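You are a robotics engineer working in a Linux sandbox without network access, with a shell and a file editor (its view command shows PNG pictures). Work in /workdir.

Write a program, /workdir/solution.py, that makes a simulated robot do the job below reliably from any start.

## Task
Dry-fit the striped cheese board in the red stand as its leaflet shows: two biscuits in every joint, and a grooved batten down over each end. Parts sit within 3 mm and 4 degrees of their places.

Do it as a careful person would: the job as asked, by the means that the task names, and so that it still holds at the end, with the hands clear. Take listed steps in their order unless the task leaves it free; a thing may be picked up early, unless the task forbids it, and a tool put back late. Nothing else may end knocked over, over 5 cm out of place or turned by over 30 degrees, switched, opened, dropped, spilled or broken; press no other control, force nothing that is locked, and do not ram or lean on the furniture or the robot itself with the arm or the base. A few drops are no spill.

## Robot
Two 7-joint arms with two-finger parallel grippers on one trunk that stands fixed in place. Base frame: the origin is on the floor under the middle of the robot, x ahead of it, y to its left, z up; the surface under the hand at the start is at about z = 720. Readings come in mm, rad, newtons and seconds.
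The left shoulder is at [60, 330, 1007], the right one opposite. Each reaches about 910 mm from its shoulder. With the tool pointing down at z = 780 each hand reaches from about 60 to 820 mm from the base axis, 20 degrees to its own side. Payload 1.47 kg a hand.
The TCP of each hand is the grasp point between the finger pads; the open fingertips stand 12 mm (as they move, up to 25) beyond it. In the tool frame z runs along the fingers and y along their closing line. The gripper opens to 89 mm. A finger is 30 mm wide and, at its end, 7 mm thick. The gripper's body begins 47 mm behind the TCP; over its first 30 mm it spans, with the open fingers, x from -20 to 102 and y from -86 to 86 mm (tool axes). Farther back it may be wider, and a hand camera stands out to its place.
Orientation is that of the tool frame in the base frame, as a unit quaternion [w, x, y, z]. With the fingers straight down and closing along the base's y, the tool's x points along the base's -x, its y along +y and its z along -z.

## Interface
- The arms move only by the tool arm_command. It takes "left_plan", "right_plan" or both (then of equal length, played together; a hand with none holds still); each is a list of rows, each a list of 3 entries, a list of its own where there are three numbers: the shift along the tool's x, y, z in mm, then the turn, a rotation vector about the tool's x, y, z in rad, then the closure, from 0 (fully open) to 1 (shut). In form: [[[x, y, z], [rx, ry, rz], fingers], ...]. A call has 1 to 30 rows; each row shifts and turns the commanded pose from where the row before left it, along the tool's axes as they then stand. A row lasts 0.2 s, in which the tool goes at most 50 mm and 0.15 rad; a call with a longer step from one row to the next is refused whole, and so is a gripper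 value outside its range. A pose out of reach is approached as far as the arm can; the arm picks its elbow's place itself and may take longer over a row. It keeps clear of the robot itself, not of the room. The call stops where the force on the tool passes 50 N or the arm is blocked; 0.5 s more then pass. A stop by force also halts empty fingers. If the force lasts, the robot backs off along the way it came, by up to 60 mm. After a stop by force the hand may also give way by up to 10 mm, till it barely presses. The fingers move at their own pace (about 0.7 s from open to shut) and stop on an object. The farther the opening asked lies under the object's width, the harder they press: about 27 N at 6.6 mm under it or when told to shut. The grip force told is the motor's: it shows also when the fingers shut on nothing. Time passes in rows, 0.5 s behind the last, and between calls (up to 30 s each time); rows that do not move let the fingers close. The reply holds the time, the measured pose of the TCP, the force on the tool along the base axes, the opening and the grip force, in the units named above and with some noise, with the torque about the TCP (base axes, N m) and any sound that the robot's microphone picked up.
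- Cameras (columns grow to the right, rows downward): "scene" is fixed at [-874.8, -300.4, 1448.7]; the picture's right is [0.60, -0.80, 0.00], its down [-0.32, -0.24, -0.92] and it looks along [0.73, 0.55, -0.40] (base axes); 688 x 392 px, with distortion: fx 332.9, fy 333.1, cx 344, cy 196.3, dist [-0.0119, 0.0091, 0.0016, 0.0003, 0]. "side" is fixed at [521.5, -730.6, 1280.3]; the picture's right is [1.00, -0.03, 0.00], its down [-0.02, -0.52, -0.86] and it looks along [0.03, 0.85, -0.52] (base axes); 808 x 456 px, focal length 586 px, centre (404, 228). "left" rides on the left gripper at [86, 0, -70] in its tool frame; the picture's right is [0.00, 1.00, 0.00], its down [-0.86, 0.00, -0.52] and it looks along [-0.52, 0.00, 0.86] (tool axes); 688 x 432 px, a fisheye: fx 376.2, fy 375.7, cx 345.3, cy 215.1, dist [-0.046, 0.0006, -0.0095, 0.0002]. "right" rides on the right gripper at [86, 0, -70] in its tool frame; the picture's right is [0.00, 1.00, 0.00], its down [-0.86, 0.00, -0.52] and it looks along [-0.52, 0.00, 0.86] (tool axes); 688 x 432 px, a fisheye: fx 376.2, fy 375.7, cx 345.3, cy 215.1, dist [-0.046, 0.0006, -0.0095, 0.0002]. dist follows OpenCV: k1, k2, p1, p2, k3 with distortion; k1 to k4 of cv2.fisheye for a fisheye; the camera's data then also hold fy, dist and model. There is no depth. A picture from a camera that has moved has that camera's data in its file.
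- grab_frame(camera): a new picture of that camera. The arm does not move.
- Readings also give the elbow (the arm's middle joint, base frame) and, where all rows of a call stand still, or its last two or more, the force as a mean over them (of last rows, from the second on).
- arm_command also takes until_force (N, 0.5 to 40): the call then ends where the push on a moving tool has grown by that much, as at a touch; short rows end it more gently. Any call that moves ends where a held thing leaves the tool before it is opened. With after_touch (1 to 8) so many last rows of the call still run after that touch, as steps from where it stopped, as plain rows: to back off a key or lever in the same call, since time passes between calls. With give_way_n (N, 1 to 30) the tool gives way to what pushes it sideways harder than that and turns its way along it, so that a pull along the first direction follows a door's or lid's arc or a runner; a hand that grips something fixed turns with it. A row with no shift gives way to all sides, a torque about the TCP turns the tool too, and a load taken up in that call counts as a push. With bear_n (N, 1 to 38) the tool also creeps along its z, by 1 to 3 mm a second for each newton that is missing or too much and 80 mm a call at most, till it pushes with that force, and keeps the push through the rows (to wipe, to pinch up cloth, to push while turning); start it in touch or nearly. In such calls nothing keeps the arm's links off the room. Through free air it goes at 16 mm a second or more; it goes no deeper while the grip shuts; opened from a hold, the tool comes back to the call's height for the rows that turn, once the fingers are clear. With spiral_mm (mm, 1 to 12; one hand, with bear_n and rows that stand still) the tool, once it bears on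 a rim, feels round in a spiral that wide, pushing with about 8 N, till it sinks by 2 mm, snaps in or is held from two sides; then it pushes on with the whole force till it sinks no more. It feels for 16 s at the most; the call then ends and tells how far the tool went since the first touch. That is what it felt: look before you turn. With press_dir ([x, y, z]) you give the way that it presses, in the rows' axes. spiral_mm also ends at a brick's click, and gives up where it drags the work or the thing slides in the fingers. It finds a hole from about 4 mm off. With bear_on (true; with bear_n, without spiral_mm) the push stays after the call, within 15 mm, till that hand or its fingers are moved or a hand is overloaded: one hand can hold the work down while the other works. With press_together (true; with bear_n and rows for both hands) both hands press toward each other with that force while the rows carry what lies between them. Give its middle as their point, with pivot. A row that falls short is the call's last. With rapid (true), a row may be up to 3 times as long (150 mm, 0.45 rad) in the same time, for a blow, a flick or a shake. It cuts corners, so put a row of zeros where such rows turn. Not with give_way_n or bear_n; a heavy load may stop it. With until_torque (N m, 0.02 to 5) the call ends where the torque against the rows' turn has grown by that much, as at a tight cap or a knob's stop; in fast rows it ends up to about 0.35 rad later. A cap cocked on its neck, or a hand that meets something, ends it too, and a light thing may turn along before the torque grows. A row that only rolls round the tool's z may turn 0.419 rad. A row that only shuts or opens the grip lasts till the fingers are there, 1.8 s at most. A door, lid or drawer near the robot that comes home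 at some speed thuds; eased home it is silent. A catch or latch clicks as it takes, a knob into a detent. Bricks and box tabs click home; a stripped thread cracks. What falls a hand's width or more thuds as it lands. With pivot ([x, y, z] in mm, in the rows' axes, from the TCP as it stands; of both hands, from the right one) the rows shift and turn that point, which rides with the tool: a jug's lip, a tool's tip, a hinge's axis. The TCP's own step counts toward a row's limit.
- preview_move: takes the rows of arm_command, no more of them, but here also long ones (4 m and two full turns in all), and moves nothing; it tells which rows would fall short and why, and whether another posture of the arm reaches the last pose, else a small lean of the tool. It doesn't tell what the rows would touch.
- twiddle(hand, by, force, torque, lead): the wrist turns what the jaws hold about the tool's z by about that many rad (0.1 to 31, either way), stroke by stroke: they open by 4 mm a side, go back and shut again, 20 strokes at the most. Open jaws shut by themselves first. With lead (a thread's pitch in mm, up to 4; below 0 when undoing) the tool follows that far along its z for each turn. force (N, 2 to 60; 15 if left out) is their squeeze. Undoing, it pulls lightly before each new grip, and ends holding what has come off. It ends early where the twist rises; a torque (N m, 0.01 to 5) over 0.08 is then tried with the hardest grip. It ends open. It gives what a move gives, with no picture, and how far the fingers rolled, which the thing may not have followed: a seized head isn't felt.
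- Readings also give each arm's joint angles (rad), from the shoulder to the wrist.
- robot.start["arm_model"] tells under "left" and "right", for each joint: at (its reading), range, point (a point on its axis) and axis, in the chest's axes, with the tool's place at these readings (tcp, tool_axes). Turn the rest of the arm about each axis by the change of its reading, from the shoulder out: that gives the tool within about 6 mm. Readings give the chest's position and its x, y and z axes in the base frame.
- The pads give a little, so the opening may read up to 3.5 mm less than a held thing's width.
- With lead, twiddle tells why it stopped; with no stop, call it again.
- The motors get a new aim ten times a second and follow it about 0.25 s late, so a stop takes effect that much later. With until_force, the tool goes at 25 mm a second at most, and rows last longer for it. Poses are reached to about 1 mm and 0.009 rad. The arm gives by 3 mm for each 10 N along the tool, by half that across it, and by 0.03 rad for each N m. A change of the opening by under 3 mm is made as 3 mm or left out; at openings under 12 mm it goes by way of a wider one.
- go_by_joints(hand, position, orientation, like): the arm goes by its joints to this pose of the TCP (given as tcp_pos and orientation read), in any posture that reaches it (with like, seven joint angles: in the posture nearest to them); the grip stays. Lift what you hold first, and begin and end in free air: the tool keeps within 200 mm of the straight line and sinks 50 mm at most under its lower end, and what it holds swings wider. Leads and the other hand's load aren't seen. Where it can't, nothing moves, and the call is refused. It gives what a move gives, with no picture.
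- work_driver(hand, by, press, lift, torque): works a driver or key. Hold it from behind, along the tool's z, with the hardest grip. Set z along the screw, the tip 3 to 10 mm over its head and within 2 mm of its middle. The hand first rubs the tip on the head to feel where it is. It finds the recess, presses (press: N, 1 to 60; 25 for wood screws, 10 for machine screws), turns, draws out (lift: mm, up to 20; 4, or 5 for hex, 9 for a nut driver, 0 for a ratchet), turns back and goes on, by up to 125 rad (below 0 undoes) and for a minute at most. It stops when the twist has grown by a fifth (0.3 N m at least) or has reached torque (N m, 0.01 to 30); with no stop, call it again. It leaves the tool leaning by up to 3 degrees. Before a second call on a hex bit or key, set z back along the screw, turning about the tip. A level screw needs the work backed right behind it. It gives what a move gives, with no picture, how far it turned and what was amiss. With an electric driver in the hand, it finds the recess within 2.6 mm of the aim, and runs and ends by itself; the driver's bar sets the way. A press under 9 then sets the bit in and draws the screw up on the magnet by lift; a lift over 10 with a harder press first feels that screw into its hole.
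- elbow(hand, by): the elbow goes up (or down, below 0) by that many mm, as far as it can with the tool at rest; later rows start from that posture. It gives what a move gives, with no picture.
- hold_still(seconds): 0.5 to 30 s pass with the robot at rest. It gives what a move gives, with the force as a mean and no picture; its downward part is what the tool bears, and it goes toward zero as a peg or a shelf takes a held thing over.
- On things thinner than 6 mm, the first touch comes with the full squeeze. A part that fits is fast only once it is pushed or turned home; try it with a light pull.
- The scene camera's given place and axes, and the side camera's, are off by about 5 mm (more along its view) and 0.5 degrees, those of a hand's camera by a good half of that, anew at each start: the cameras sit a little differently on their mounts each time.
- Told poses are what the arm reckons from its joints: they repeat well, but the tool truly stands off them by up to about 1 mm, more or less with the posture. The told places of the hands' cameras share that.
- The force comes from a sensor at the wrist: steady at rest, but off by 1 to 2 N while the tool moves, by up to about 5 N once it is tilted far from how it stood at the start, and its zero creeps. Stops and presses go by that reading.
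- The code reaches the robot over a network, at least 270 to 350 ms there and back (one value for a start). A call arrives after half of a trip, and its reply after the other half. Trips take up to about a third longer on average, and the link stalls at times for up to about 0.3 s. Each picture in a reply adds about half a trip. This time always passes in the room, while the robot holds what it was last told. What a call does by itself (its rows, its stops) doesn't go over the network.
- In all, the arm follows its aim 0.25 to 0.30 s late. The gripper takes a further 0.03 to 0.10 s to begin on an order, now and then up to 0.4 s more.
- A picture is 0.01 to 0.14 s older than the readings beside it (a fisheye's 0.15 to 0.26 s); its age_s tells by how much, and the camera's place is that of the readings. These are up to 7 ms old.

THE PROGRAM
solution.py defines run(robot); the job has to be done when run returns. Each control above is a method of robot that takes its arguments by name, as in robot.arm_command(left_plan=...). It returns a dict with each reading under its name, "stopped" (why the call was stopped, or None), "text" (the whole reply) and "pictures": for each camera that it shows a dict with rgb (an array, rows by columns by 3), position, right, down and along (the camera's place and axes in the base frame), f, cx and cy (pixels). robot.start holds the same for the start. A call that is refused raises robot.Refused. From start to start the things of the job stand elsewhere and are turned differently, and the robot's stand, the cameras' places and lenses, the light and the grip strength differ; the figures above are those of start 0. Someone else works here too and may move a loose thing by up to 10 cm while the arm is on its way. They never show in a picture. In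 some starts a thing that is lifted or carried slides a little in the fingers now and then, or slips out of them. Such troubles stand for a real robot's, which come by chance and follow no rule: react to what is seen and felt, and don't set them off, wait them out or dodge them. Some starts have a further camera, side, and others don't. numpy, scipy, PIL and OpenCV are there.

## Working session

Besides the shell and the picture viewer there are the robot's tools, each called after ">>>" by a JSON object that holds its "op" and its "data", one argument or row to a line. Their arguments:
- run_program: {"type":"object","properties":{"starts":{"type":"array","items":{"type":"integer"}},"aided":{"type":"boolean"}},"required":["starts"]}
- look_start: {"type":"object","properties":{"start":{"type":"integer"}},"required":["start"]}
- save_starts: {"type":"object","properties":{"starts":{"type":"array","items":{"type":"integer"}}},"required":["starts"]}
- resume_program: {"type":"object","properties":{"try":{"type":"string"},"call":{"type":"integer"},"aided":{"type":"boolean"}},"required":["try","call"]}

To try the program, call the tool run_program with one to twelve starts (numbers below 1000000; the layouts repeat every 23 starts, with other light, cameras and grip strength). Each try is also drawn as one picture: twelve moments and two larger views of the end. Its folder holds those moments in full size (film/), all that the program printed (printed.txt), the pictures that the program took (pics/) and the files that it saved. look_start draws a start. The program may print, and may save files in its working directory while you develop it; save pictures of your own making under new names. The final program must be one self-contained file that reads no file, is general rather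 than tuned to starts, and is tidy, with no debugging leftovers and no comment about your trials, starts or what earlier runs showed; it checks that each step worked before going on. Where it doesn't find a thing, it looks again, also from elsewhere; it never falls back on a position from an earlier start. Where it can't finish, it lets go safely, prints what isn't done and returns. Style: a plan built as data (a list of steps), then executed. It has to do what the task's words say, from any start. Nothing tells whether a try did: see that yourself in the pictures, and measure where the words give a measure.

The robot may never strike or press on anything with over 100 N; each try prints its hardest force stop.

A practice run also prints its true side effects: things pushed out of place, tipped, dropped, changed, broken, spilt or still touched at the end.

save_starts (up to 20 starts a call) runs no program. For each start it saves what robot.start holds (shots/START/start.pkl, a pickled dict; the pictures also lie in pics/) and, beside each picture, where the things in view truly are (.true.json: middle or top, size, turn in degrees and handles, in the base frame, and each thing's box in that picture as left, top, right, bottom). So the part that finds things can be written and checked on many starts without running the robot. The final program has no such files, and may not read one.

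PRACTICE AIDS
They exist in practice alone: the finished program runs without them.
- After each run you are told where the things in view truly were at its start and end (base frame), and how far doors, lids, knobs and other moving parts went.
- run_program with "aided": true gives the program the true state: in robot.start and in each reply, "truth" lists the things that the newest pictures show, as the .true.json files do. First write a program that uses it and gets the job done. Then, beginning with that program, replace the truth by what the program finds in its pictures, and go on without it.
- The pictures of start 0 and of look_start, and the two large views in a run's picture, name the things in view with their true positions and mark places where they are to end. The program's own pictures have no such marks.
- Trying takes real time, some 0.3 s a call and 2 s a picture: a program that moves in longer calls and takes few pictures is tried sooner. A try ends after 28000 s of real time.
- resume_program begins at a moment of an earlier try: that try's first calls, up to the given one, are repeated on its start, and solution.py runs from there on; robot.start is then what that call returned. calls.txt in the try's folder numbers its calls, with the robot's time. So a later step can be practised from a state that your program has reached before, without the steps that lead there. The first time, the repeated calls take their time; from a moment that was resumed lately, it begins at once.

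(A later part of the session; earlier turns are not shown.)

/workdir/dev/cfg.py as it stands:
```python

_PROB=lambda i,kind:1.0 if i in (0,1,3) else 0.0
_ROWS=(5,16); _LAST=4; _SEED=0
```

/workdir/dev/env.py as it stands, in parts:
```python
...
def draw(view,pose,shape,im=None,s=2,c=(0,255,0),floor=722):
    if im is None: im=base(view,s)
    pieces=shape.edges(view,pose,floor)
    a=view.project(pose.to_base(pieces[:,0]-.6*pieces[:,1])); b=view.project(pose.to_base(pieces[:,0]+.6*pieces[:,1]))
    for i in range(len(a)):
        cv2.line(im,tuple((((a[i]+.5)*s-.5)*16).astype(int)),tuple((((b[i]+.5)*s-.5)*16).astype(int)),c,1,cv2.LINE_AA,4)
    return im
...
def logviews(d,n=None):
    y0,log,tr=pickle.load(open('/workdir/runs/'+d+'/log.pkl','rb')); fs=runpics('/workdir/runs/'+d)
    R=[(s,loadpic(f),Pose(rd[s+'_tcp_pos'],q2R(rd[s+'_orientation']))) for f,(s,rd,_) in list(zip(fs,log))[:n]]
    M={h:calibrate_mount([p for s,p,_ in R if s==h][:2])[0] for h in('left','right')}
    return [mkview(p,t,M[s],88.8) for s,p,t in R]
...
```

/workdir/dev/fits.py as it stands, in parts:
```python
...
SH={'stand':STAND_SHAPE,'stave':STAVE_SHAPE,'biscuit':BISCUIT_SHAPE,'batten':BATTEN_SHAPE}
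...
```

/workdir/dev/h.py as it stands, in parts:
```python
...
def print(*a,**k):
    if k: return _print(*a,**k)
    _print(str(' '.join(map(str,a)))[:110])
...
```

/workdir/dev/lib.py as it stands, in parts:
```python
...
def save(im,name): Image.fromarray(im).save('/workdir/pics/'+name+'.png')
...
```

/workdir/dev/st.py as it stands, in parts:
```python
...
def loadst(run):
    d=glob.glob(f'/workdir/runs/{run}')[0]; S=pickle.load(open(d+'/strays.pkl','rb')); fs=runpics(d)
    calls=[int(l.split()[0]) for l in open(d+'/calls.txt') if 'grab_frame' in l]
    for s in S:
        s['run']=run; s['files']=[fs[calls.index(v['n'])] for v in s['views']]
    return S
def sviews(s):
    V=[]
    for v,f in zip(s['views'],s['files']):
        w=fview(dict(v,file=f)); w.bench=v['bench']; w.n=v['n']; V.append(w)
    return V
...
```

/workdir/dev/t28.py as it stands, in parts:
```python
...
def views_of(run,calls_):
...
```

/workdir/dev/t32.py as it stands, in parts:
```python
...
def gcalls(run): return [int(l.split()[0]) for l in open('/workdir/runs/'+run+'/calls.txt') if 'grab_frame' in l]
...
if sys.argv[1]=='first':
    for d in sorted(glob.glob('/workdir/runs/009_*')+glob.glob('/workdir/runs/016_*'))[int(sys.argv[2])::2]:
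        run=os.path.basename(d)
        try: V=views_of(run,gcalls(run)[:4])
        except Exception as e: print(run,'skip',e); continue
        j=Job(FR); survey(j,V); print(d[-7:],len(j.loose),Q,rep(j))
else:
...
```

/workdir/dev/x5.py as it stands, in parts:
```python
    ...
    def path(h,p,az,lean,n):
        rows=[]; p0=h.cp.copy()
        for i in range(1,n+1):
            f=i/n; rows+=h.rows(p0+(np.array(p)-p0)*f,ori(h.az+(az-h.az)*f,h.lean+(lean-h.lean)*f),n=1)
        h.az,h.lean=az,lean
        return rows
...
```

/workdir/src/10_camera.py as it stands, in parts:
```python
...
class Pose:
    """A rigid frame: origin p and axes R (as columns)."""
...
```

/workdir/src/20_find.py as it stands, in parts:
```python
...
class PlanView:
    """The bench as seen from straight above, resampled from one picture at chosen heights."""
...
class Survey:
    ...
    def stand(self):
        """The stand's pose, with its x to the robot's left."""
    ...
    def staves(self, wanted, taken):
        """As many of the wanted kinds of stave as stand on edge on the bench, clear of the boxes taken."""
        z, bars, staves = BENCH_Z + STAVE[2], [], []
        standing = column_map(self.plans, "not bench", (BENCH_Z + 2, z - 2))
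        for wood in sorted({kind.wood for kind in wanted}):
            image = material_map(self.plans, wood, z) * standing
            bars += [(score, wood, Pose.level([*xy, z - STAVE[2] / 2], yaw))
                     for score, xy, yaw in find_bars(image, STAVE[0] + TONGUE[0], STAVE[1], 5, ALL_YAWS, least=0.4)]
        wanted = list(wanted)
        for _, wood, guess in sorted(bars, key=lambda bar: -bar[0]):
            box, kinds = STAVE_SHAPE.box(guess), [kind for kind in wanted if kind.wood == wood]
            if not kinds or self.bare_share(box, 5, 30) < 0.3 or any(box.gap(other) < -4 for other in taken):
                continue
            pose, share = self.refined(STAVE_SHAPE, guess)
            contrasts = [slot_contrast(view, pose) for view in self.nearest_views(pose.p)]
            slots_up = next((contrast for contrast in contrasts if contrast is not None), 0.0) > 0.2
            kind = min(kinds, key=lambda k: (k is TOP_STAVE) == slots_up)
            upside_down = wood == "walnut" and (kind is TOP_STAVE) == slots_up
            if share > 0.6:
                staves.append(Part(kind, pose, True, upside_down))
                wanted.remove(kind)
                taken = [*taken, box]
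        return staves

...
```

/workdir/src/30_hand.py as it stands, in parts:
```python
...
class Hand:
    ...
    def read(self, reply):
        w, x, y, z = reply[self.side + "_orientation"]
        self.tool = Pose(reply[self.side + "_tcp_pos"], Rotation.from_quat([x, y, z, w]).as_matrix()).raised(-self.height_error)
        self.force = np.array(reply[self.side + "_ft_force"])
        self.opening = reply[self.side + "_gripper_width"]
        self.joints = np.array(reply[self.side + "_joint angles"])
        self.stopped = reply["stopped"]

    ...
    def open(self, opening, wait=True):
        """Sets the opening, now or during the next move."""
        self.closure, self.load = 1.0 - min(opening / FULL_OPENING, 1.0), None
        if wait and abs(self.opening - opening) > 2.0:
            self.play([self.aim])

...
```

```bash
cd /workdir && python3 - <<'EOF'
s=open('dev/t32.py').read()
s=s.replace("""glob.glob('/workdir/runs/009_*'))[int(sys.argv[2])::2]:
        V=logviews(os.path.basename(d),4)
        for v in V: v.bench=PlanView(v).bench
""","""glob.glob('/workdir/runs/009_*')+glob.glob('/workdir/runs/016_*'))[int(sys.argv[2])::2]:
        run=os.path.basename(d)
        try: V=views_of(run,gcalls(run)[:4])
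        except Exception as e: print(run,'skip',e); continue
""")
open('dev/t32.py','w').write(s)
EOF
(python3 dev/t32.py first 0 > /tmp/a.txt 2>&1 & python3 dev/t32.py first 1 > /tmp/b.txt 2>&1; wait); cat /tmp/a.txt /tmp/b.txt | cut -c1-160
```

```text
_start0 15 [1.0, 0.92, 0.97, 1.0, 1.0, 0.97] []
start10 15 [1.0, 0.92, 1.0, 1.0, 1.0, 1.0] []
start13 15 [1.0, 1.0, 0.97, 0.97, 1.0, 1.0] []
start15 15 [0.96, 1.0, 1.0, 0.92, 0.83, 1.0] []
start18 15 [1.0, 1.0, 0.97, 1.0, 0.92, 1.0] []
start20 15 [1.0, 0.92, 1.0, 0.92, 0.88, 1.0] []
_start5 15 [1.0, 1.0, 0.92, 1.0, 0.92, 0.97] []
start16 15 [1.0, 0.83, 0.97, 1.0, 1.0, 1.0] []
start24 15 [1.0, 1.0, 1.0, 1.0, 1.0, 1.0] []
start27 15 [1.0, 0.79, 1.0, 1.0, 1.0, 1.0] []
start30 15 [1.0, 0.83, 0.92, 0.83, 1.0, 1.0] []
start41 15 [1.0, 0.81, 1.0, 1.0, 1.0, 0.94] []
start49 15 [1.0, 1.0, 0.95, 0.88, 1.0, 1.0] []
_start1 15 [1.0, 0.81, 0.94, 1.0, 0.83, 0.97] []
start11 15 [1.0, 0.92, 1.0, 1.0, 1.0, 1.0] []
start14 15 [1.0, 0.92, 0.96, 1.0, 1.0, 0.83] []
start17 15 [1.0, 0.92, 1.0, 1.0, 1.0, 1.0] []
start19 15 [1.0, 0.93, 0.75, 1.0, 1.0, 1.0] []
_start3 15 [1.0, 0.83, 1.0, 0.97, 1.0, 0.92] []
start12 15 [1.0, 0.88, 1.0, 1.0, 0.97, 1.0] []
start22 15 [1.0, 1.0, 0.92, 0.92, 1.0, 0.92] []
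start25 15 [1.0, 1.0, 1.0, 1.0, 1.0, 0.83] []
start29 15 [1.0, 0.92, 0.93, 0.92, 1.0, 1.0] []
start33 15 [1.0, 1.0, 0.92, 0.92, 1.0, 1.0] []
start42 15 [1.0, 1.0, 0.69, 1.0, 1.0, 1.0] []
```

```bash
cd /workdir && sed -i 's/            if share > 0.6:/            if share > 0.65:/' src/20_find.py && dev/build.sh dev/h.py dev/inj.py dev/cfg.py && echo ok
```

```text
ok
```

>>> {"op": "run_program", "data": {
  "starts": [1,4,6],
  "aided": true
}}

```text
start 1: the program ran to its end; ended at 436 s after 183 calls; force stops 0; side effects: cheese biscuit7 is still touched; picture: runs/020_start1/film.png
truly, at the start (base frame, mm): tongued walnut stave middle [799.0, 2.0, 737.0], turned 96.0 degrees; tongued maple stave middle [618.0, 210.0, 737.0], turned 177.0 degrees; tongued cherry stave middle [594.0, -41.0, 737.0], turned -108.0 degrees; tongued maple stave middle [505.0, -53.0, 737.0], turned -95.0 degrees; tongued walnut stave middle [764.0, 288.0, 737.0], turned 12.0 degrees; oval beech biscuit middle [549.0, -246.0, 737.0], turned -90.0 degrees; oval beech biscuit middle [593.0, -246.0, 737.0], turned -90.0 degrees; oval beech biscuit middle [637.0, -246.0, 737.0], turned -90.0 degrees; oval beech biscuit middle [681.0, -246.0, 737.0], turned -90.0 degrees; oval beech biscuit middle [549.0, -334.0, 737.0], turned -90.0 degrees; oval beech biscuit middle [593.0, -334.0, 737.0], turned -90.0 degrees; oval beech biscuit middle [637.0, -334.0, 737.0], turned -90.0 degrees; oval beech biscuit middle [681.0, -334.0, 737.0], turned -90.0 degrees; grooved oak batten middle [730.0, -360.0, 811.0], turned -90.0 degrees; grooved oak batten middle [800.0, -360.0, 811.0], turned -90.0 degrees; brown mailer left inner wall middle [625.0, -654.0, 721.0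], turned to 0.0 degrees (shut 90.0, open 0.0)
truly, at the end (base frame, mm): tongued walnut stave middle [725.0, -50.0, 745.0], turned 90.0 degrees; tongued maple stave middle [618.0, 210.0, 737.0], turned 177.0 degrees; tongued cherry stave middle [594.0, -41.0, 737.0], turned -108.0 degrees; tongued maple stave middle [505.0, -53.0, 737.0], turned -95.0 degrees; tongued walnut stave middle [764.0, 288.0, 737.0], turned 12.0 degrees; oval beech biscuit middle [549.0, -246.0, 737.0], turned -90.0 degrees; oval beech biscuit middle [593.0, -246.0, 737.0], turned -90.0 degrees; oval beech biscuit middle [637.0, -246.0, 737.0], turned -90.0 degrees; oval beech biscuit middle [681.0, -246.0, 737.0], turned -90.0 degrees; oval beech biscuit middle [549.0, -334.0, 737.0], turned -90.0 degrees; oval beech biscuit middle [593.0, -334.0, 737.0], turned -90.0 degrees; oval beech biscuit middle [637.0, -334.0, 737.0], turned -90.0 degrees; oval beech biscuit middle [569.0, 436.0, 980.0], turned 90.0 degrees; grooved oak batten middle [730.0, -360.0, 811.0], turned -90.0 degrees; grooved oak batten middle [800.0, -360.0, 811.0], turned -90.0 degrees; brown mailer left inner wall middle [625.0, -654.0, 721.0], turned to 0.0 degrees (shut 90.0, open 0.0)
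truly, parts that move: brown mailer left inner wall turns from 90 (shut) to 0 (open) degrees: 0 at the start, 0 to 0 on the way, 0 at the end
fit stave 1, the slotted walnut stave: the slotted walnut stave has left the left hand
fit left biscuit of joint 1: the biscuit has left the right hand
fit left biscuit of joint 1: the biscuit is not seen in the left hand
fit left biscuit of joint 1: the right hand has no clear way
fit left biscuit of joint 1: the left hand has no clear way
fit left biscuit of joint 1: the left hand has no clear way
fit left biscuit of joint 1: the left hand has no clear way
fit left biscuit of joint 1: the left hand has no clear way
fit left biscuit of joint 1: the left hand has no clear way
Not done: fit left biscuit of joint 1; fit right biscuit of joint 1; fit stave 2, the maple stave; fit left bi
calls 183 t 436.2

start 4: the program ran to its end; ended at 673 s after 323 calls; force stops 0; side effects: none; picture: runs/020_start4/film.png
truly, at the start (base frame, mm): tongued walnut stave middle [576.0, 293.0, 737.0], turned 123.0 degrees; tongued maple stave middle [741.0, 461.0, 737.0], turned 11.0 degrees; tongued cherry stave middle [770.0, 293.0, 737.0], turned -24.0 degrees; tongued maple stave middle [572.0, 70.0, 737.0], turned -64.0 degrees; tongued walnut stave middle [685.0, 407.0, 737.0], turned 0.0 degrees; oval beech biscuit middle [549.0, -96.0, 737.0], turned -90.0 degrees; oval beech biscuit middle [593.0, -96.0, 737.0], turned -90.0 degrees; oval beech biscuit middle [637.0, -96.0, 737.0], turned -90.0 degrees; oval beech biscuit middle [681.0, -96.0, 737.0], turned -90.0 degrees; oval beech biscuit middle [549.0, -184.0, 737.0], turned -90.0 degrees; oval beech biscuit middle [593.0, -184.0, 737.0], turned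 -90.0 degrees; oval beech biscuit middle [637.0, -184.0, 737.0], turned -90.0 degrees; oval beech biscuit middle [681.0, -184.0, 737.0], turned -90.0 degrees; grooved oak batten middle [730.0, -210.0, 811.0], turned -90.0 degrees; grooved oak batten middle [800.0, -210.0, 811.0], turned -90.0 degrees; brown mailer left inner wall middle [625.0, -504.0, 721.0], turned to 0.0 degrees (shut 90.0, open 0.0)
truly, at the end (base frame, mm): tongued walnut stave middle [725.0, 99.0, 745.0], turned 90.0 degrees; tongued maple stave middle [741.0, 461.0, 737.0], turned 11.0 degrees; tongued cherry stave middle [770.0, 293.0, 737.0], turned -24.0 degrees; tongued maple stave middle [572.0, 70.0, 737.0], turned -64.0 degrees; tongued walnut stave middle [685.0, 407.0, 737.0], turned 0.0 degrees; oval beech biscuit middle [549.0, -96.0, 737.0], turned -90.0 degrees; oval beech biscuit middle [593.0, -96.0, 737.0], turned -90.0 degrees; oval beech biscuit middle [637.0, -96.0, 737.0], turned -90.0 degrees; oval beech biscuit middle [680.0, -96.0, 738.0], turned -90.0 degrees; oval beech biscuit middle [549.0, -184.0, 737.0], turned -90.0 degrees; oval beech biscuit middle [593.0, -184.0, 737.0], turned -90.0 degrees; oval beech biscuit middle [637.0, -184.0, 737.0], turned -90.0 degrees; oval beech biscuit middle [683.0, -97.0, 744.0], turned -90.0 degrees; grooved oak batten middle [730.0, -210.0, 811.0], turned -90.0 degrees; grooved oak batten middle [800.0, -210.0, 811.0], turned -90.0 degrees; brown mailer left inner wall middle [625.0, -504.0, 721.0], turned to 0.0 degrees (shut 90.0, open 0.0)
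truly, parts that move: brown mailer left inner wall turns from 90 (shut) to 0 (open) degrees: 0 at the start, 0 to 0 on the way, 0 at the end
fit stave 1, the slotted walnut stave: the slotted walnut stave has left the left hand
fit left biscuit of joint 1: the biscuit has left the left hand
fit left biscuit of joint 1: the biscuit is not seen in the right hand
fit left biscuit of joint 1: the fallen biscuit is not to be seen clearly
fit left biscuit of joint 1: the fallen biscuit is not to be seen clearly
fit left biscuit of joint 1: the left hand did not get the biscuit (opening 7.6)
fit left biscuit of joint 1: the fallen biscuit is not to be seen clearly
fit left biscuit of joint 1: the fallen biscuit is not to be seen clearly
fit left biscuit of joint 1: the fallen biscuit is not to be seen clearly
Not done: fit left biscuit of joint 1; fit right biscuit of joint 1; fit stave 2, the maple stave; fit left bi
calls 323 t 673.3

start 6: the program ran to its end; ended at 752 s after 293 calls; force stops 0; side effects: cheese stave0 is still touched; picture: runs/020_start6/film.png
truly, at the start (base frame, mm): tongued walnut stave middle [706.0, 269.0, 737.0], turned -3.0 degrees; tongued maple stave middle [603.0, 357.0, 737.0], turned -3.0 degrees; tongued cherry stave middle [807.0, 41.0, 737.0], turned 102.0 degrees; tongued maple stave middle [632.0, 137.0, 737.0], turned 71.0 degrees; tongued walnut stave middle [685.0, 313.0, 737.0], turned 3.0 degrees; oval beech biscuit middle [549.0, -196.0, 737.0], turned -90.0 degrees; oval beech biscuit middle [593.0, -196.0, 737.0], turned -90.0 degrees; oval beech biscuit middle [637.0, -196.0, 737.0], turned -90.0 degrees; oval beech biscuit middle [681.0, -196.0, 737.0], turned -90.0 degrees; oval beech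 biscuit middle [549.0, -284.0, 737.0], turned -90.0 degrees; oval beech biscuit middle [593.0, -284.0, 737.0], turned -90.0 degrees; oval beech biscuit middle [637.0, -284.0, 737.0], turned -90.0 degrees; oval beech biscuit middle [681.0, -284.0, 737.0], turned -90.0 degrees; grooved oak batten middle [730.0, -310.0, 811.0], turned -90.0 degrees; grooved oak batten middle [800.0, -310.0, 811.0], turned -90.0 degrees; brown mailer left inner wall middle [625.0, -604.0, 721.0], turned to 0.0 degrees (shut 90.0, open 0.0)
truly, at the end (base frame, mm): tongued walnut stave middle [545.0, 435.0, 975.0], turned 0.0 degrees; tongued maple stave middle [603.0, 357.0, 737.0], turned -3.0 degrees; tongued cherry stave middle [807.0, 41.0, 737.0], turned 102.0 degrees; tongued maple stave middle [632.0, 137.0, 737.0], turned 71.0 degrees; tongued walnut stave middle [685.0, 315.0, 737.0], turned 2.0 degrees; oval beech biscuit middle [549.0, -196.0, 737.0], turned -90.0 degrees; oval beech biscuit middle [593.0, -196.0, 737.0], turned -90.0 degrees; oval beech biscuit middle [637.0, -196.0, 737.0], turned -90.0 degrees; oval beech biscuit middle [681.0, -196.0, 737.0], turned -90.0 degrees; oval beech biscuit middle [549.0, -284.0, 737.0], turned -90.0 degrees; oval beech biscuit middle [593.0, -284.0, 737.0], turned -90.0 degrees; oval beech biscuit middle [637.0, -284.0, 737.0], turned -90.0 degrees; oval beech biscuit middle [681.0, -284.0, 737.0], turned -90.0 degrees; grooved oak batten middle [730.0, -310.0, 811.0], turned -90.0 degrees; grooved oak batten middle [800.0, -310.0, 811.0], turned -90.0 degrees; brown mailer left inner wall middle [625.0, -604.0, 721.0], turned to 0.0 degrees (shut 90.0, open 0.0)
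truly, parts that move: brown mailer left inner wall turns from 90 (shut) to 0 (open) degrees: 0 at the start, 0 to 0 on the way, 0 at the end
fit stave 1, the slotted walnut stave: the slotted walnut stave has left the left hand
fit stave 1, the slotted walnut stave: the slotted walnut stave is not seen in the left hand
fit stave 1, the slotted walnut stave: the slotted walnut stave is not seen in the left hand
fit stave 1, the slotted walnut stave: the slotted walnut stave is not seen in the left hand
fit stave 1, the slotted walnut stave: the slotted walnut stave is not seen in the left hand
fit stave 1, the slotted walnut stave: the slotted walnut stave could not be passed from hand to hand
fit stave 1, the slotted walnut stave: the left hand has no clear way
fit stave 1, the slotted walnut stave: the left hand has no clear way
Not done: fit stave 1, the slotted walnut stave; fit left biscuit of joint 1; fit right biscuit of joint 1; fi
calls 292 t 752.0
```

```bash
cd /workdir && cat > dev/lg.sh <<'EOF'
#!/bin/bash
# dev/lg.sh RUN from to [all]: compact log
awk -v a=$2 -v b=$3 '$1>=a && $1<=b' /workdir/runs/$1/log.txt | if [ -z "$4" ]; then grep -v "travel\|settle\|posture\|   fit \|! arm_c"; else cat; fi | sed -E "s/SURVEY stand.*(\('[a-z]{3}F.*)/SURVEY \1/; s/SURVEY stand.*/SURVEY/; s/ +/ /g" | cut -c1-${W:-170}
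EOF
chmod +x dev/lg.sh; dev/lg.sh 020_start1 40 200; echo; dev/lg.sh 020_start4 108 200
```

```text
 40 90.4 SURVEY
 40 90.4 STEP stave 1, the slotted walnut stave
 44 105.4 take slotted walnut stave [659.7 -51. 737. ] yaw 89.6 right tilt 0
 45 108.3 feel False [-0.6 0. 0.2] f [ 0.3 -0.1 0.9] w 30.4
 46 109.8 shut w 17.8 f [0.6 0. 1.4] err [-0.5 -0.1 0.7]
 49 112.8 aim [-0.3 0.1 -0. ] -3
 51 118.5 feel True [0.2 0.3 6.2] f [ 0.1 -0.4 1.1] w 17.8
 51 118.5 lower -> 0.2
 55 123.2 check [-0.9 -0.4 -0. ]
 55 123.2 STEP left biscuit of joint 1
 59 132.0 take biscuit [ 681.6 -332.7 737.3] yaw -89.9 right tilt 0
 60 134.6 feel False [-0.2 0.3 -0.3] f [-0.2 -0.4 -0.9] w 16.4
 61 135.8 shut w 3.8 f [-0.2 -0.3 -0.9] err [-0.3 0.3 -0.2]
 63 137.3 INJECTED biscuit [705.6, -202.0, 828.4]
 64 142.5 MISHAP in play the biscuit has left the right hand
 64 142.5 RECOVER right [ 705.6 -202. 827.8] az12 pi0 le40 w 0.0
 84 181.8 find biscuit [ 739.7 -224. 732. ] like 1.16
 84 181.8 SURVEY ('bisF', [740.0, -224.0, 732.0], 160)]
 84 181.8 STEP left biscuit of joint 1
 95 209.1 find biscuit [ 739.6 -224.8 731.5] like 1.18
 95 209.1 sharpened d[-0.9 -0.2 1.7] r[-5. 7. -3.] like 1.15
 95 209.1 STUDIED biscuit [ 740.5 -225.3 731.5] up[-0.0, 0.0, -1.0] yaw159 TRUE[ 740 -225 731] err[ 0.5 -0.3 0.5] yaw-20.0 tilt0
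 96 216.1 take biscuit [ 740.5 -225.3 731.5] yaw 160.0 right tilt 0
 97 218.8 feel False [ 0.4 -0.1 -0.2] f [-0.5 -0.5 0.2] w 16.4
 98 220.1 shut w 3.8 f [-0.4 -0.5 0.3] err [ 0.4 -0. -0. ]
 101 229.1 feel True [0.2 0. 5.6] f [-0.1 -0.1 0.3] w 3.8
 103 231.6 SETDOWN biscuit [580.2 120. 731.5] up[-0.0, -0.0, -1.0] yaw-170 TRUE[ 593 -246 737] err[-12.8 366. -5.5] yaw-90.0 tilt0
 115 254.9 find biscuit [580.1 119.8 731.7] like 1.17
 115 254.9 sharpened d[ 0.3 -0.3 0.6] r[-33. 22. -2.] like 1.19
 115 254.9 STUDIED biscuit [579.7 119.4 731.5] up[0.0, 0.0, -1.0] yaw-169 TRUE[580 120 731] err[-0.3 -0.6 0.5] yaw10.0 tilt0
 116 260.6 take biscuit [579.7 119.4 731.5] yaw -169.9 left tilt 0
 117 263.3 feel False [ 0.1 -0.1 0.4] f [ 0.7 0.4 -0.6] w 67.5
 118 265.3 shut w 56.0 f [ 0.6 0.6 -0.5] err [ 0. -0.1 0.5]
 125 285.9 sharpened d[ 1.2 -3.9 1.2] r[-17. 122. 365.] like 0.18
 125 285.9 MISHAP in see_offered the biscuit is not seen in the left hand
 125 285.9 RECOVER left [554. 24.9 873.7] az113 pi20 le-63 w 56.0
 125 285.9 PUTBACK
 130 309.4 feel True [ 1. -0.2 6.2] f [ 0.7 0.5 -0.2] w 56.0
 132 311.8 SETDOWN biscuit [580.7 119.1 731.5] up[-0.0, -0.0, -1.0] yaw-170 TRUE[562 6 874] err[ 18.7 113.1 -142.5] yaw-156.0 tilt106
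 152 349.3 find biscuit [581.6 120.3 732.2] like 1.17
 152 349.3 SURVEY ('bisF', [582.0, 120.0, 732.0], -171)]
 152 349.3 STEP left biscuit of joint 1
 163 374.1 find biscuit [580.5 119.5 732. ] like 1.16
 163 374.1 sharpened d[-0.1 -0.3 0.5] r[-32. 3. 3.] like 1.20
 163 374.1 STUDIED biscuit [580.6 119.3 731.5] up[0.0, 0.0, -1.0] yaw-170 TRUE[581 119 731] err[-0.4 0.3 0.5] yaw10.0 tilt0
 164 379.7 take biscuit [580.6 119.3 731.5] yaw -170.3 left tilt 0
 165 382.4 feel False [-1.2 -0.1 0.9] f [ 0.7 0.9 -0.5] w 67.9
 166 384.2 shut w 56.0 f [ 0.7 0.9 -0.5] err [-1.3 0.1 1.1]
 173 405.0 sharpened d[-0.2 -1.4 -0.3] r[175. 20. 5.] like 0.52
 173 405.0 OFFERED True biscuit [556.2 31.9 895.9] up[-0.49, -0.42, 0.76] yaw-5 TRUE[561 6 875] err[-4.8 25.9 20.9] yaw-156.0 tilt106
 173 405.0 RECOVER left [553.1 25.3 874.2] az113 pi20 le-62 w 56.0
 173 405.0 PUTBACK
 175 411.0 RECOVER left [553.1 24.6 905.7] az113 pi20 le-63 w 56.0
 175 411.0 PUTBACK
 176 413.8 RECOVER left [553.2 24.5 937.4] az113 pi20 le-62 w 56.0
 176 413.8 PUTBACK
 177 416.5 RECOVER left [553.6 25.4 968.9] az113 pi20 le-62 w 56.0
 177 416.5 PUTBACK
 178 419.3 RECOVER left [ 553.4 25.2 1000.4] az113 pi20 le-62 w 56.0
 178 419.3 PUTBACK
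 179 422.1 PUTBACK

 109 223.3 find biscuit [ 691.2 -102.2 738.3] like 0.96
 109 223.3 sharpened d[ 1.5 0.2 -1.6] r[-159. 32. -46.] like 0.81
 109 223.3 STUDIED biscuit [ 691.5 -100.9 740.1] up[0.17, 0.06, -0.98] yaw95 TRUE[ 691 -100 743] err[ 0.5 -0.9 -2.9] yaw-87.0 tilt0
 111 231.2 feel False [1.3 0.1 1.3] f [ 0. 0.4 -0.4] w 0.0
 112 232.7 DRAGGED [64.6 13.7 0. ] biscuit [ 691.5 -100.9 740.1] up[0.17, 0.06, -0.98] yaw95 TRUE[ 691 -100 743] err[ 0.5 -0.9 -2.9] yaw-87.0 tilt0
 123 253.7 find biscuit [683.5 -98.1 738.8] like 0.94
 123 253.7 sharpened d[-1.5 -1. -1.5] r[-79. -24. 0.] like 0.90
 123 253.7 STUDIED biscuit [683.2 -96.7 740.6] up[-0.05, -0.61, -0.79] yaw-86 TRUE[ 685 -100 742] err[-1.8 3.3 -1.4] yaw-90.0 tilt31
 124 258.9 take biscuit [683.2 -96.7 740.6] yaw -86.1 right tilt 0
 125 261.5 feel False [ 0.2 -0.6 0.1] f [ 0. 0. -0.2] w 68.0
 126 263.4 shut w 55.6 f [-0.1 -0.3 2.1] err [ 0.1 -0.7 0.8]
 132 276.1 sharpened d[0.2 1.8 1.4] r[-83. 43. -72.] like 0.27
 132 276.1 MISHAP in see_offered the biscuit is not seen in the right hand
 132 276.1 RECOVER right [558. -22.4 876.5] az69 pi6 le71 w 55.6
 132 276.1 PUTBACK
 136 291.6 feel True [0.3 0.3 8. ] f [ 0.1 0.1 -0.3] w 55.6
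 138 293.9 SETDOWN biscuit [683.5 -96.4 740.6] up[-0.0, -0.04, -1.0] yaw-87 TRUE[679 -98 738] err[4.5 1.6 2.6] yaw-90.0 tilt11
 158 331.6 find biscuit [682.5 -98.4 738.7] like 0.91
 158 331.6 SURVEY ('bisF', [682.0, -98.0, 739.0], -90)]
 158 331.6 STEP left biscuit of joint 1
 169 355.1 find biscuit [798.1 374.4 796.6] like 0.18
 169 355.1 MISHAP in study the fallen biscuit is not to be seen clearly
 169 355.1 RECOVER right [635.8 -90.6 784.6] az20 pi-26 le35 w 88.8
 188 393.5 find biscuit [682.1 -99.2 741.3] like 0.88
 188 393.5 SURVEY ('bisF', [682.0, -99.0, 741.0], -91)]
 188 393.5 STEP left biscuit of joint 1
 199 419.8 find biscuit [835.3 450.9 760.9] like 0.37
 199 419.8 MISHAP in study the fallen biscuit is not to be seen clearly
 199 419.8 RECOVER right [635.2 -91.5 787.4] az21 pi-26 le35 w 88.8
```

```bash
cd /workdir && python3 - <<'EOF'
__name__='x'
exec(open('/workdir/dev/st.py').read())
rows=[]
for run,c in (('020_start1',125),('020_start4',132),('020_start6',None)):
    S=[s for s in loadst(run) if s['tag']=='sharp' and len(s['views'])==2]
    s=S[0]; print(run,s['call'])
    V=sviews(s); rows.append(hst([draw(v,Pose(*s['pose']),SH[s['shape']],s=1,floor=0) for v in V]))
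save(np.vstack(rows),'a')
EOF
dev/lg.sh 020_start6 40 110
```

```text
020_start1 125
020_start4 132
020_start6 71
 46 102.4 find stave [715.1 221.7 729.8] like 1.38
 46 102.4 SURVEY ('sloF', [715.0, 222.0, 730.0], 133)]
 46 102.4 STEP stave 1, the slotted walnut stave
 57 134.0 find stave [714.1 222.8 729.7] like 1.50
 57 134.0 sharpened d[-0.6 -0.3 -0.3] r[-10. 1. -2.] like 1.44
 57 134.0 STUDIED slotted [714.2 222.2 729. ] up[-0.0, 1.0, -0.0] yaw133 TRUE[714 221 729] err[0.2 1.2 0. ] yaw-47.0 tilt90
 58 142.4 take slotted walnut stave [714.2 222.2 729. ] yaw 133.4 left tilt 0
 59 145.1 feel False [0. 0.2 0.2] f [-0.1 0.3 -0.2] w 46.0
 60 146.6 shut w 33.9 f [-0.1 0.3 -0.2] err [-0.4 0.3 0. ]
 71 175.1 sharpened d[0.8 0.4 0.2] r[ 1. -6. 5.] like 0.06
 71 175.1 MISHAP in see_offered the slotted walnut stave is not seen in the left hand
 71 175.1 RECOVER left [543.6 18.2 864.5] az155 pi14 le-49 w 33.9
 71 175.1 PUTBACK
 77 201.2 feel True [0.9 0.1 6.1] f [-0.2 0. 0.5] w 33.9
 79 203.7 SETDOWN slotted [715.1 222.3 729. ] up[-0.0, 1.0, 0.0] yaw133 TRUE[685 315 737] err[ 30.1 -92.7 -8. ] yaw2.0 tilt180
 99 239.7 find stave [715.4 222.6 729.9] like 1.41
 99 239.7 SURVEY ('sloF', [715.0, 223.0, 730.0], 133)]
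 99 239.7 STEP stave 1, the slotted walnut stave
 107 261.0 find stave [713.3 224.5 730.1] like 1.54
 107 261.0 sharpened d[-1.9 -0.9 -0.1] r[19. 0. -1.] like 1.46
 107 261.0 STUDIED slotted [714.6 222.9 729. ] up[-0.0, 1.0, -0.0] yaw133 TRUE[714 222 729] err[0.6 0.9 0. ] yaw-47.0 tilt90
 108 268.1 take slotted walnut stave [714.6 222.9 729. ] yaw 133.4 left tilt 0
 109 270.7 feel False [-0.6 0.4 -0.5] f [-0.1 0.4 -0.2] w 46.0
 110 272.6 shut w 33.9 f [-0.4 0.4 -0.1] err [-0.3 0.1 0. ]
```

View /workdir/pics/a.png

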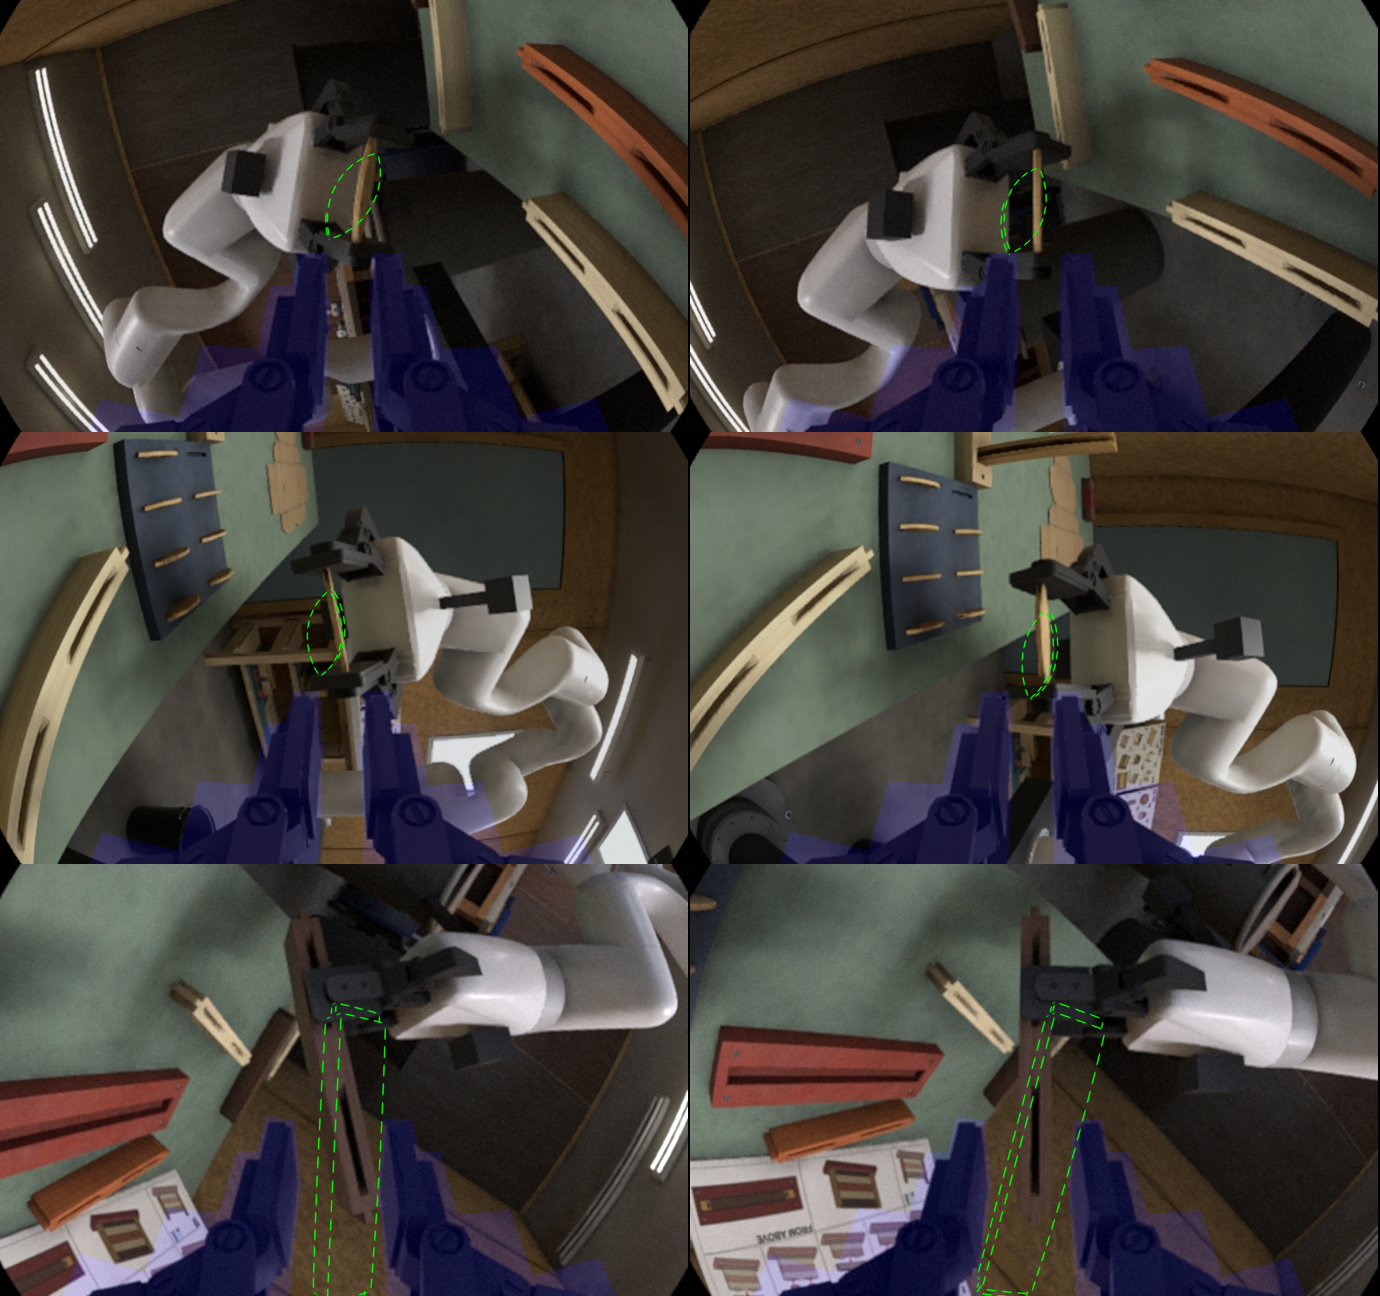

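```bash
cd /workdir && wc -l src/*.py && cat src/00_head.py && cat src/22_stray.py
```

```text
    37 src/00_head.py
   144 src/10_camera.py
   243 src/12_edges.py
    54 src/14_gripper.py
    75 src/16_parts.py
   241 src/20_find.py
   110 src/22_stray.py
    44 src/28_arm.py
   261 src/30_hand.py
   295 src/40_plan.py
   579 src/50_job.py
  2083 total
"""Dry-fits the striped cheese board in the red stand. Lengths are in mm, angles in rad unless named in degrees."""

import contextlib
import copy
import functools
import itertools
import math
from collections import Counter
from dataclasses import dataclass

import cv2
import numpy as np
from scipy.ndimage import distance_transform_edt, gaussian_filter1d, label, map_coordinates, minimum_filter1d
from scipy.optimize import least_squares
from scipy.spatial.transform import Rotation

UP = np.array([0.0, 0.0, 1.0])

# The kit. A part's own axes start in its middle and run, as it sits in the board, along the board, across it and up.
# A batten's x points out of its groove.
BENCH_Z = 720.0
STAND = np.array([260.0, 70.0, 20.0])
POCKET_DEPTH = 12.0
STAVE = np.array([180.0, 18.0, 34.0])
TONGUE = np.array([8.0, 5.0])
SLOT_OFFSET = 48.0
BISCUIT = np.array([56.0, 4.0, 23.0])
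BISCUIT_RACKED_Z = BENCH_Z + 17.3
RACK = np.array([158.0, 158.0, 11.0])
BATTEN = np.array([26.0, 18.0, 170.0])
GROOVE = np.array([10.2, 10.0])  # at the ends, where it flares
LIP_CHAMFER = 1.3
BATTEN_PLAY = 0.7
BATTEN_RACKED_Z = BENCH_Z + 91.0
HOLDER = np.array([154.0, 50.0, 26.0])
HOLDER_Z = BENCH_Z + HOLDER[2]

# ---------------------------------------------------------------- finding parts that have fallen

def faces_of(shape, margin=0.0):
    """Points over a part's faces, or a margin outside of them, and the outward area that each stands for."""
    points, areas, half = [], [], shape.half + margin
    counts = np.clip(np.round(half / 2.5), 2, 14).astype(int)
    for axis, way in itertools.product(range(3), (1, -1)):
        lines = [[way] if k == axis else (np.arange(n) + 0.5) * 2 / n - 1 for k, n in enumerate(counts)]
        face = np.stack(np.meshgrid(*lines), -1).reshape(-1, 3) * half
        points += list(face)
        areas += [np.eye(3)[axis] * way * 4 * half.prod() / half[axis] / len(face)] * len(face)
    points, areas = np.array(points), np.array(areas)
    if shape is BISCUIT_SHAPE:
        taper = 1 - (points[:, 0] / half[0]) ** 2
        points[:, 2], areas[:, :2] = points[:, 2] * taper, areas[:, :2] * taper[:, None]
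    return points, areas


class StrayWood:
    """The wood in some pictures that the wooden things already known don't account for."""

    def __init__(self, views, wooden):
        self.views, self.maps = [view.behind(wooden) for view in views], []
        for view in views:
            r, b = np.moveaxis(chroma(cv2.GaussianBlur(view.rgb, (0, 0), 0.7)) - chroma(view.bench), -1, 0)
            wood = ramp(r - b, 0.1, 0.25) * (1.0 - MATERIALS["red"](r, b, None))
            wood = cv2.medianBlur((2 * wood - 1).astype(np.float32), 3)
            known = view.behind([box.grown(2.5) for box in wooden]).clear
            self.maps.append(np.where(np.isinf(known), wood, 0.0).astype(np.float32))

    def evidence(self, points):
        """For each picture: 1 where it shows such wood, -1 where it shows none, 0 where it can't tell."""
        return [cv2.remap(image, view.project(points).astype(np.float32), None, cv2.INTER_LINEAR)
                for view, image in zip(self.views, self.maps)]

    def lumps(self, area):
        """The points of each space that such wood may fill, over this area of the plan and down to near the bench."""
        grid = np.stack([PlanView.grid(BENCH_Z + height)[::2, ::2] for height in np.arange(2.0, 180.0, 5.0)])
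        evidence = np.array([self.evidence(level) for level in grid])
        labels, _ = label((evidence.min(1) > -0.3) & ((evidence > 0.3).sum(1) >= 2) & area[::2, ::2], np.ones((3, 3, 3)))
        lumps = [grid[labels == k] for k in np.unique(labels[:9])[1:]]
        return sorted([lump for lump in lumps if len(lump) >= 12], key=len)[-8:]

    def cover(self, faces, origins, turns):
        """For many poses of a part: how much such wood its outline covers in all pictures, less what else it covers,
        and how much of it the pictures can tell."""
        points, areas = (np.einsum("nij,mj->nmi", turns, vectors) for vectors in faces)
        points += origins[:, None]
        cover, told = 0.0, 0.0
        for view, evidence in zip(self.views, self.evidence(points)):
            sight = view.camera.p - points
            area = np.maximum(np.sum(areas * sight, axis=-1), 0.0) / np.linalg.norm(sight, axis=-1)
            cover, told = cover + np.sum(area * evidence, axis=1), told + np.sum(area * np.abs(evidence), axis=1)
        sunk = np.maximum(BENCH_Z - points[..., 2].min(1), 0.0)
        return cover - 0.03 * sunk * told, told

    def fit(self, shape, guess, spread):
        """Moves and turns a part till it best covers the wood. Returns its pose and the area covered."""
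        rng, faces = np.random.default_rng(0), faces_of(shape)
        lengthwise = shape.half == shape.half.max()
        mean, scatter = np.zeros(6), np.diag(np.square([*np.where(lengthwise, 2.0, 1.0) * spread, *np.where(lengthwise, 0.25, 0.12)]))
        for _ in range(14):
            steps = rng.multivariate_normal(mean, scatter, 100)
            cover, told = self.cover(faces, guess.to_base(steps[:, :3]), guess.R @ turn(steps[:, 3:]))
            best = np.argsort(-cover)[:16]
            scatter = 0.3 * scatter + 0.7 * (steps[best] - mean).T @ (steps[best] - mean) / len(best)
            mean = steps[best].mean(0)
        return guess.nudged(mean), cover.max()

    def likeness(self, shape, pose):
        """1 where there is such wood all over a part's outline and none round it."""
        (cover, told), (wide_cover, wide_told) = (self.cover(faces_of(shape, margin), pose.p[None], pose.R[None]) for margin in (0, 8))
        return (cover / (told + 50.0) - (wide_cover - cover) / (wide_told - told + 50.0)).item() / 2

    def fit_rolled(self, shape, guess, spread):
        """The best fit for any roll about the part's length."""
        along = np.eye(3)[shape.half.argmax()]
        return best_fit(self.fit(shape, guess * Pose(R=turn(along * roll)), spread) for roll in ALL_YAWS[::15])

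    def find(self, shape, area):
        """The pose of a part that lies about in this area of the plan, and its likeness."""
        fits = [(None, 0.0)]
        for lump in self.lumps(area):
            middle = lump.mean(0)
            along = np.linalg.eigh(np.cov((lump - middle).T))[1][:, -1]
            if 0.4 < np.ptp(lump @ along) / (2 * shape.half.max()) < 2.0:
                R = Rotation.align_vectors([along, UP], np.roll(np.eye(3), -shape.half.argmax(), axis=0)[:2], [100, 1])[0]
                pose, _ = self.fit_rolled(shape, Pose(middle, R.as_matrix()), 6.0)
                fits.append((pose, self.likeness(shape, pose)))
        return best_fit(fits)

    def sharpened(self, shape, pose):
        """A rough pose moved onto the edges in the pictures."""
        return locate(self.views, shape, pose, np.zeros(6), [2, 2, 2, 0.1, 0.1, 0.1], 0.0)[0]


def laid_level(shape, pose, z):
    """A part's pose if it lay squarely on a top at this height."""
    return squared(pose, z + shape.half[np.abs(pose.R[2]).argmax()])


def right_way_round(views, part):
    """Of the poses with the same outline, the one that has the part's slots or groove where the pictures show them."""
    if part.kind is GROOVED_BATTEN:
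        return max((part.pose, part.pose.half_turned()), key=lambda way: groove_contrast(views, way))
    contrasts = [slot_contrast(view, part.pose) or 0.0 for view in views]
    upside_down = part.kind.wood == "walnut" and (part.kind is TOP_STAVE) == (max(contrasts) > 0.2)
    return part.pose.half_turned(0) if upside_down else part.pose
```

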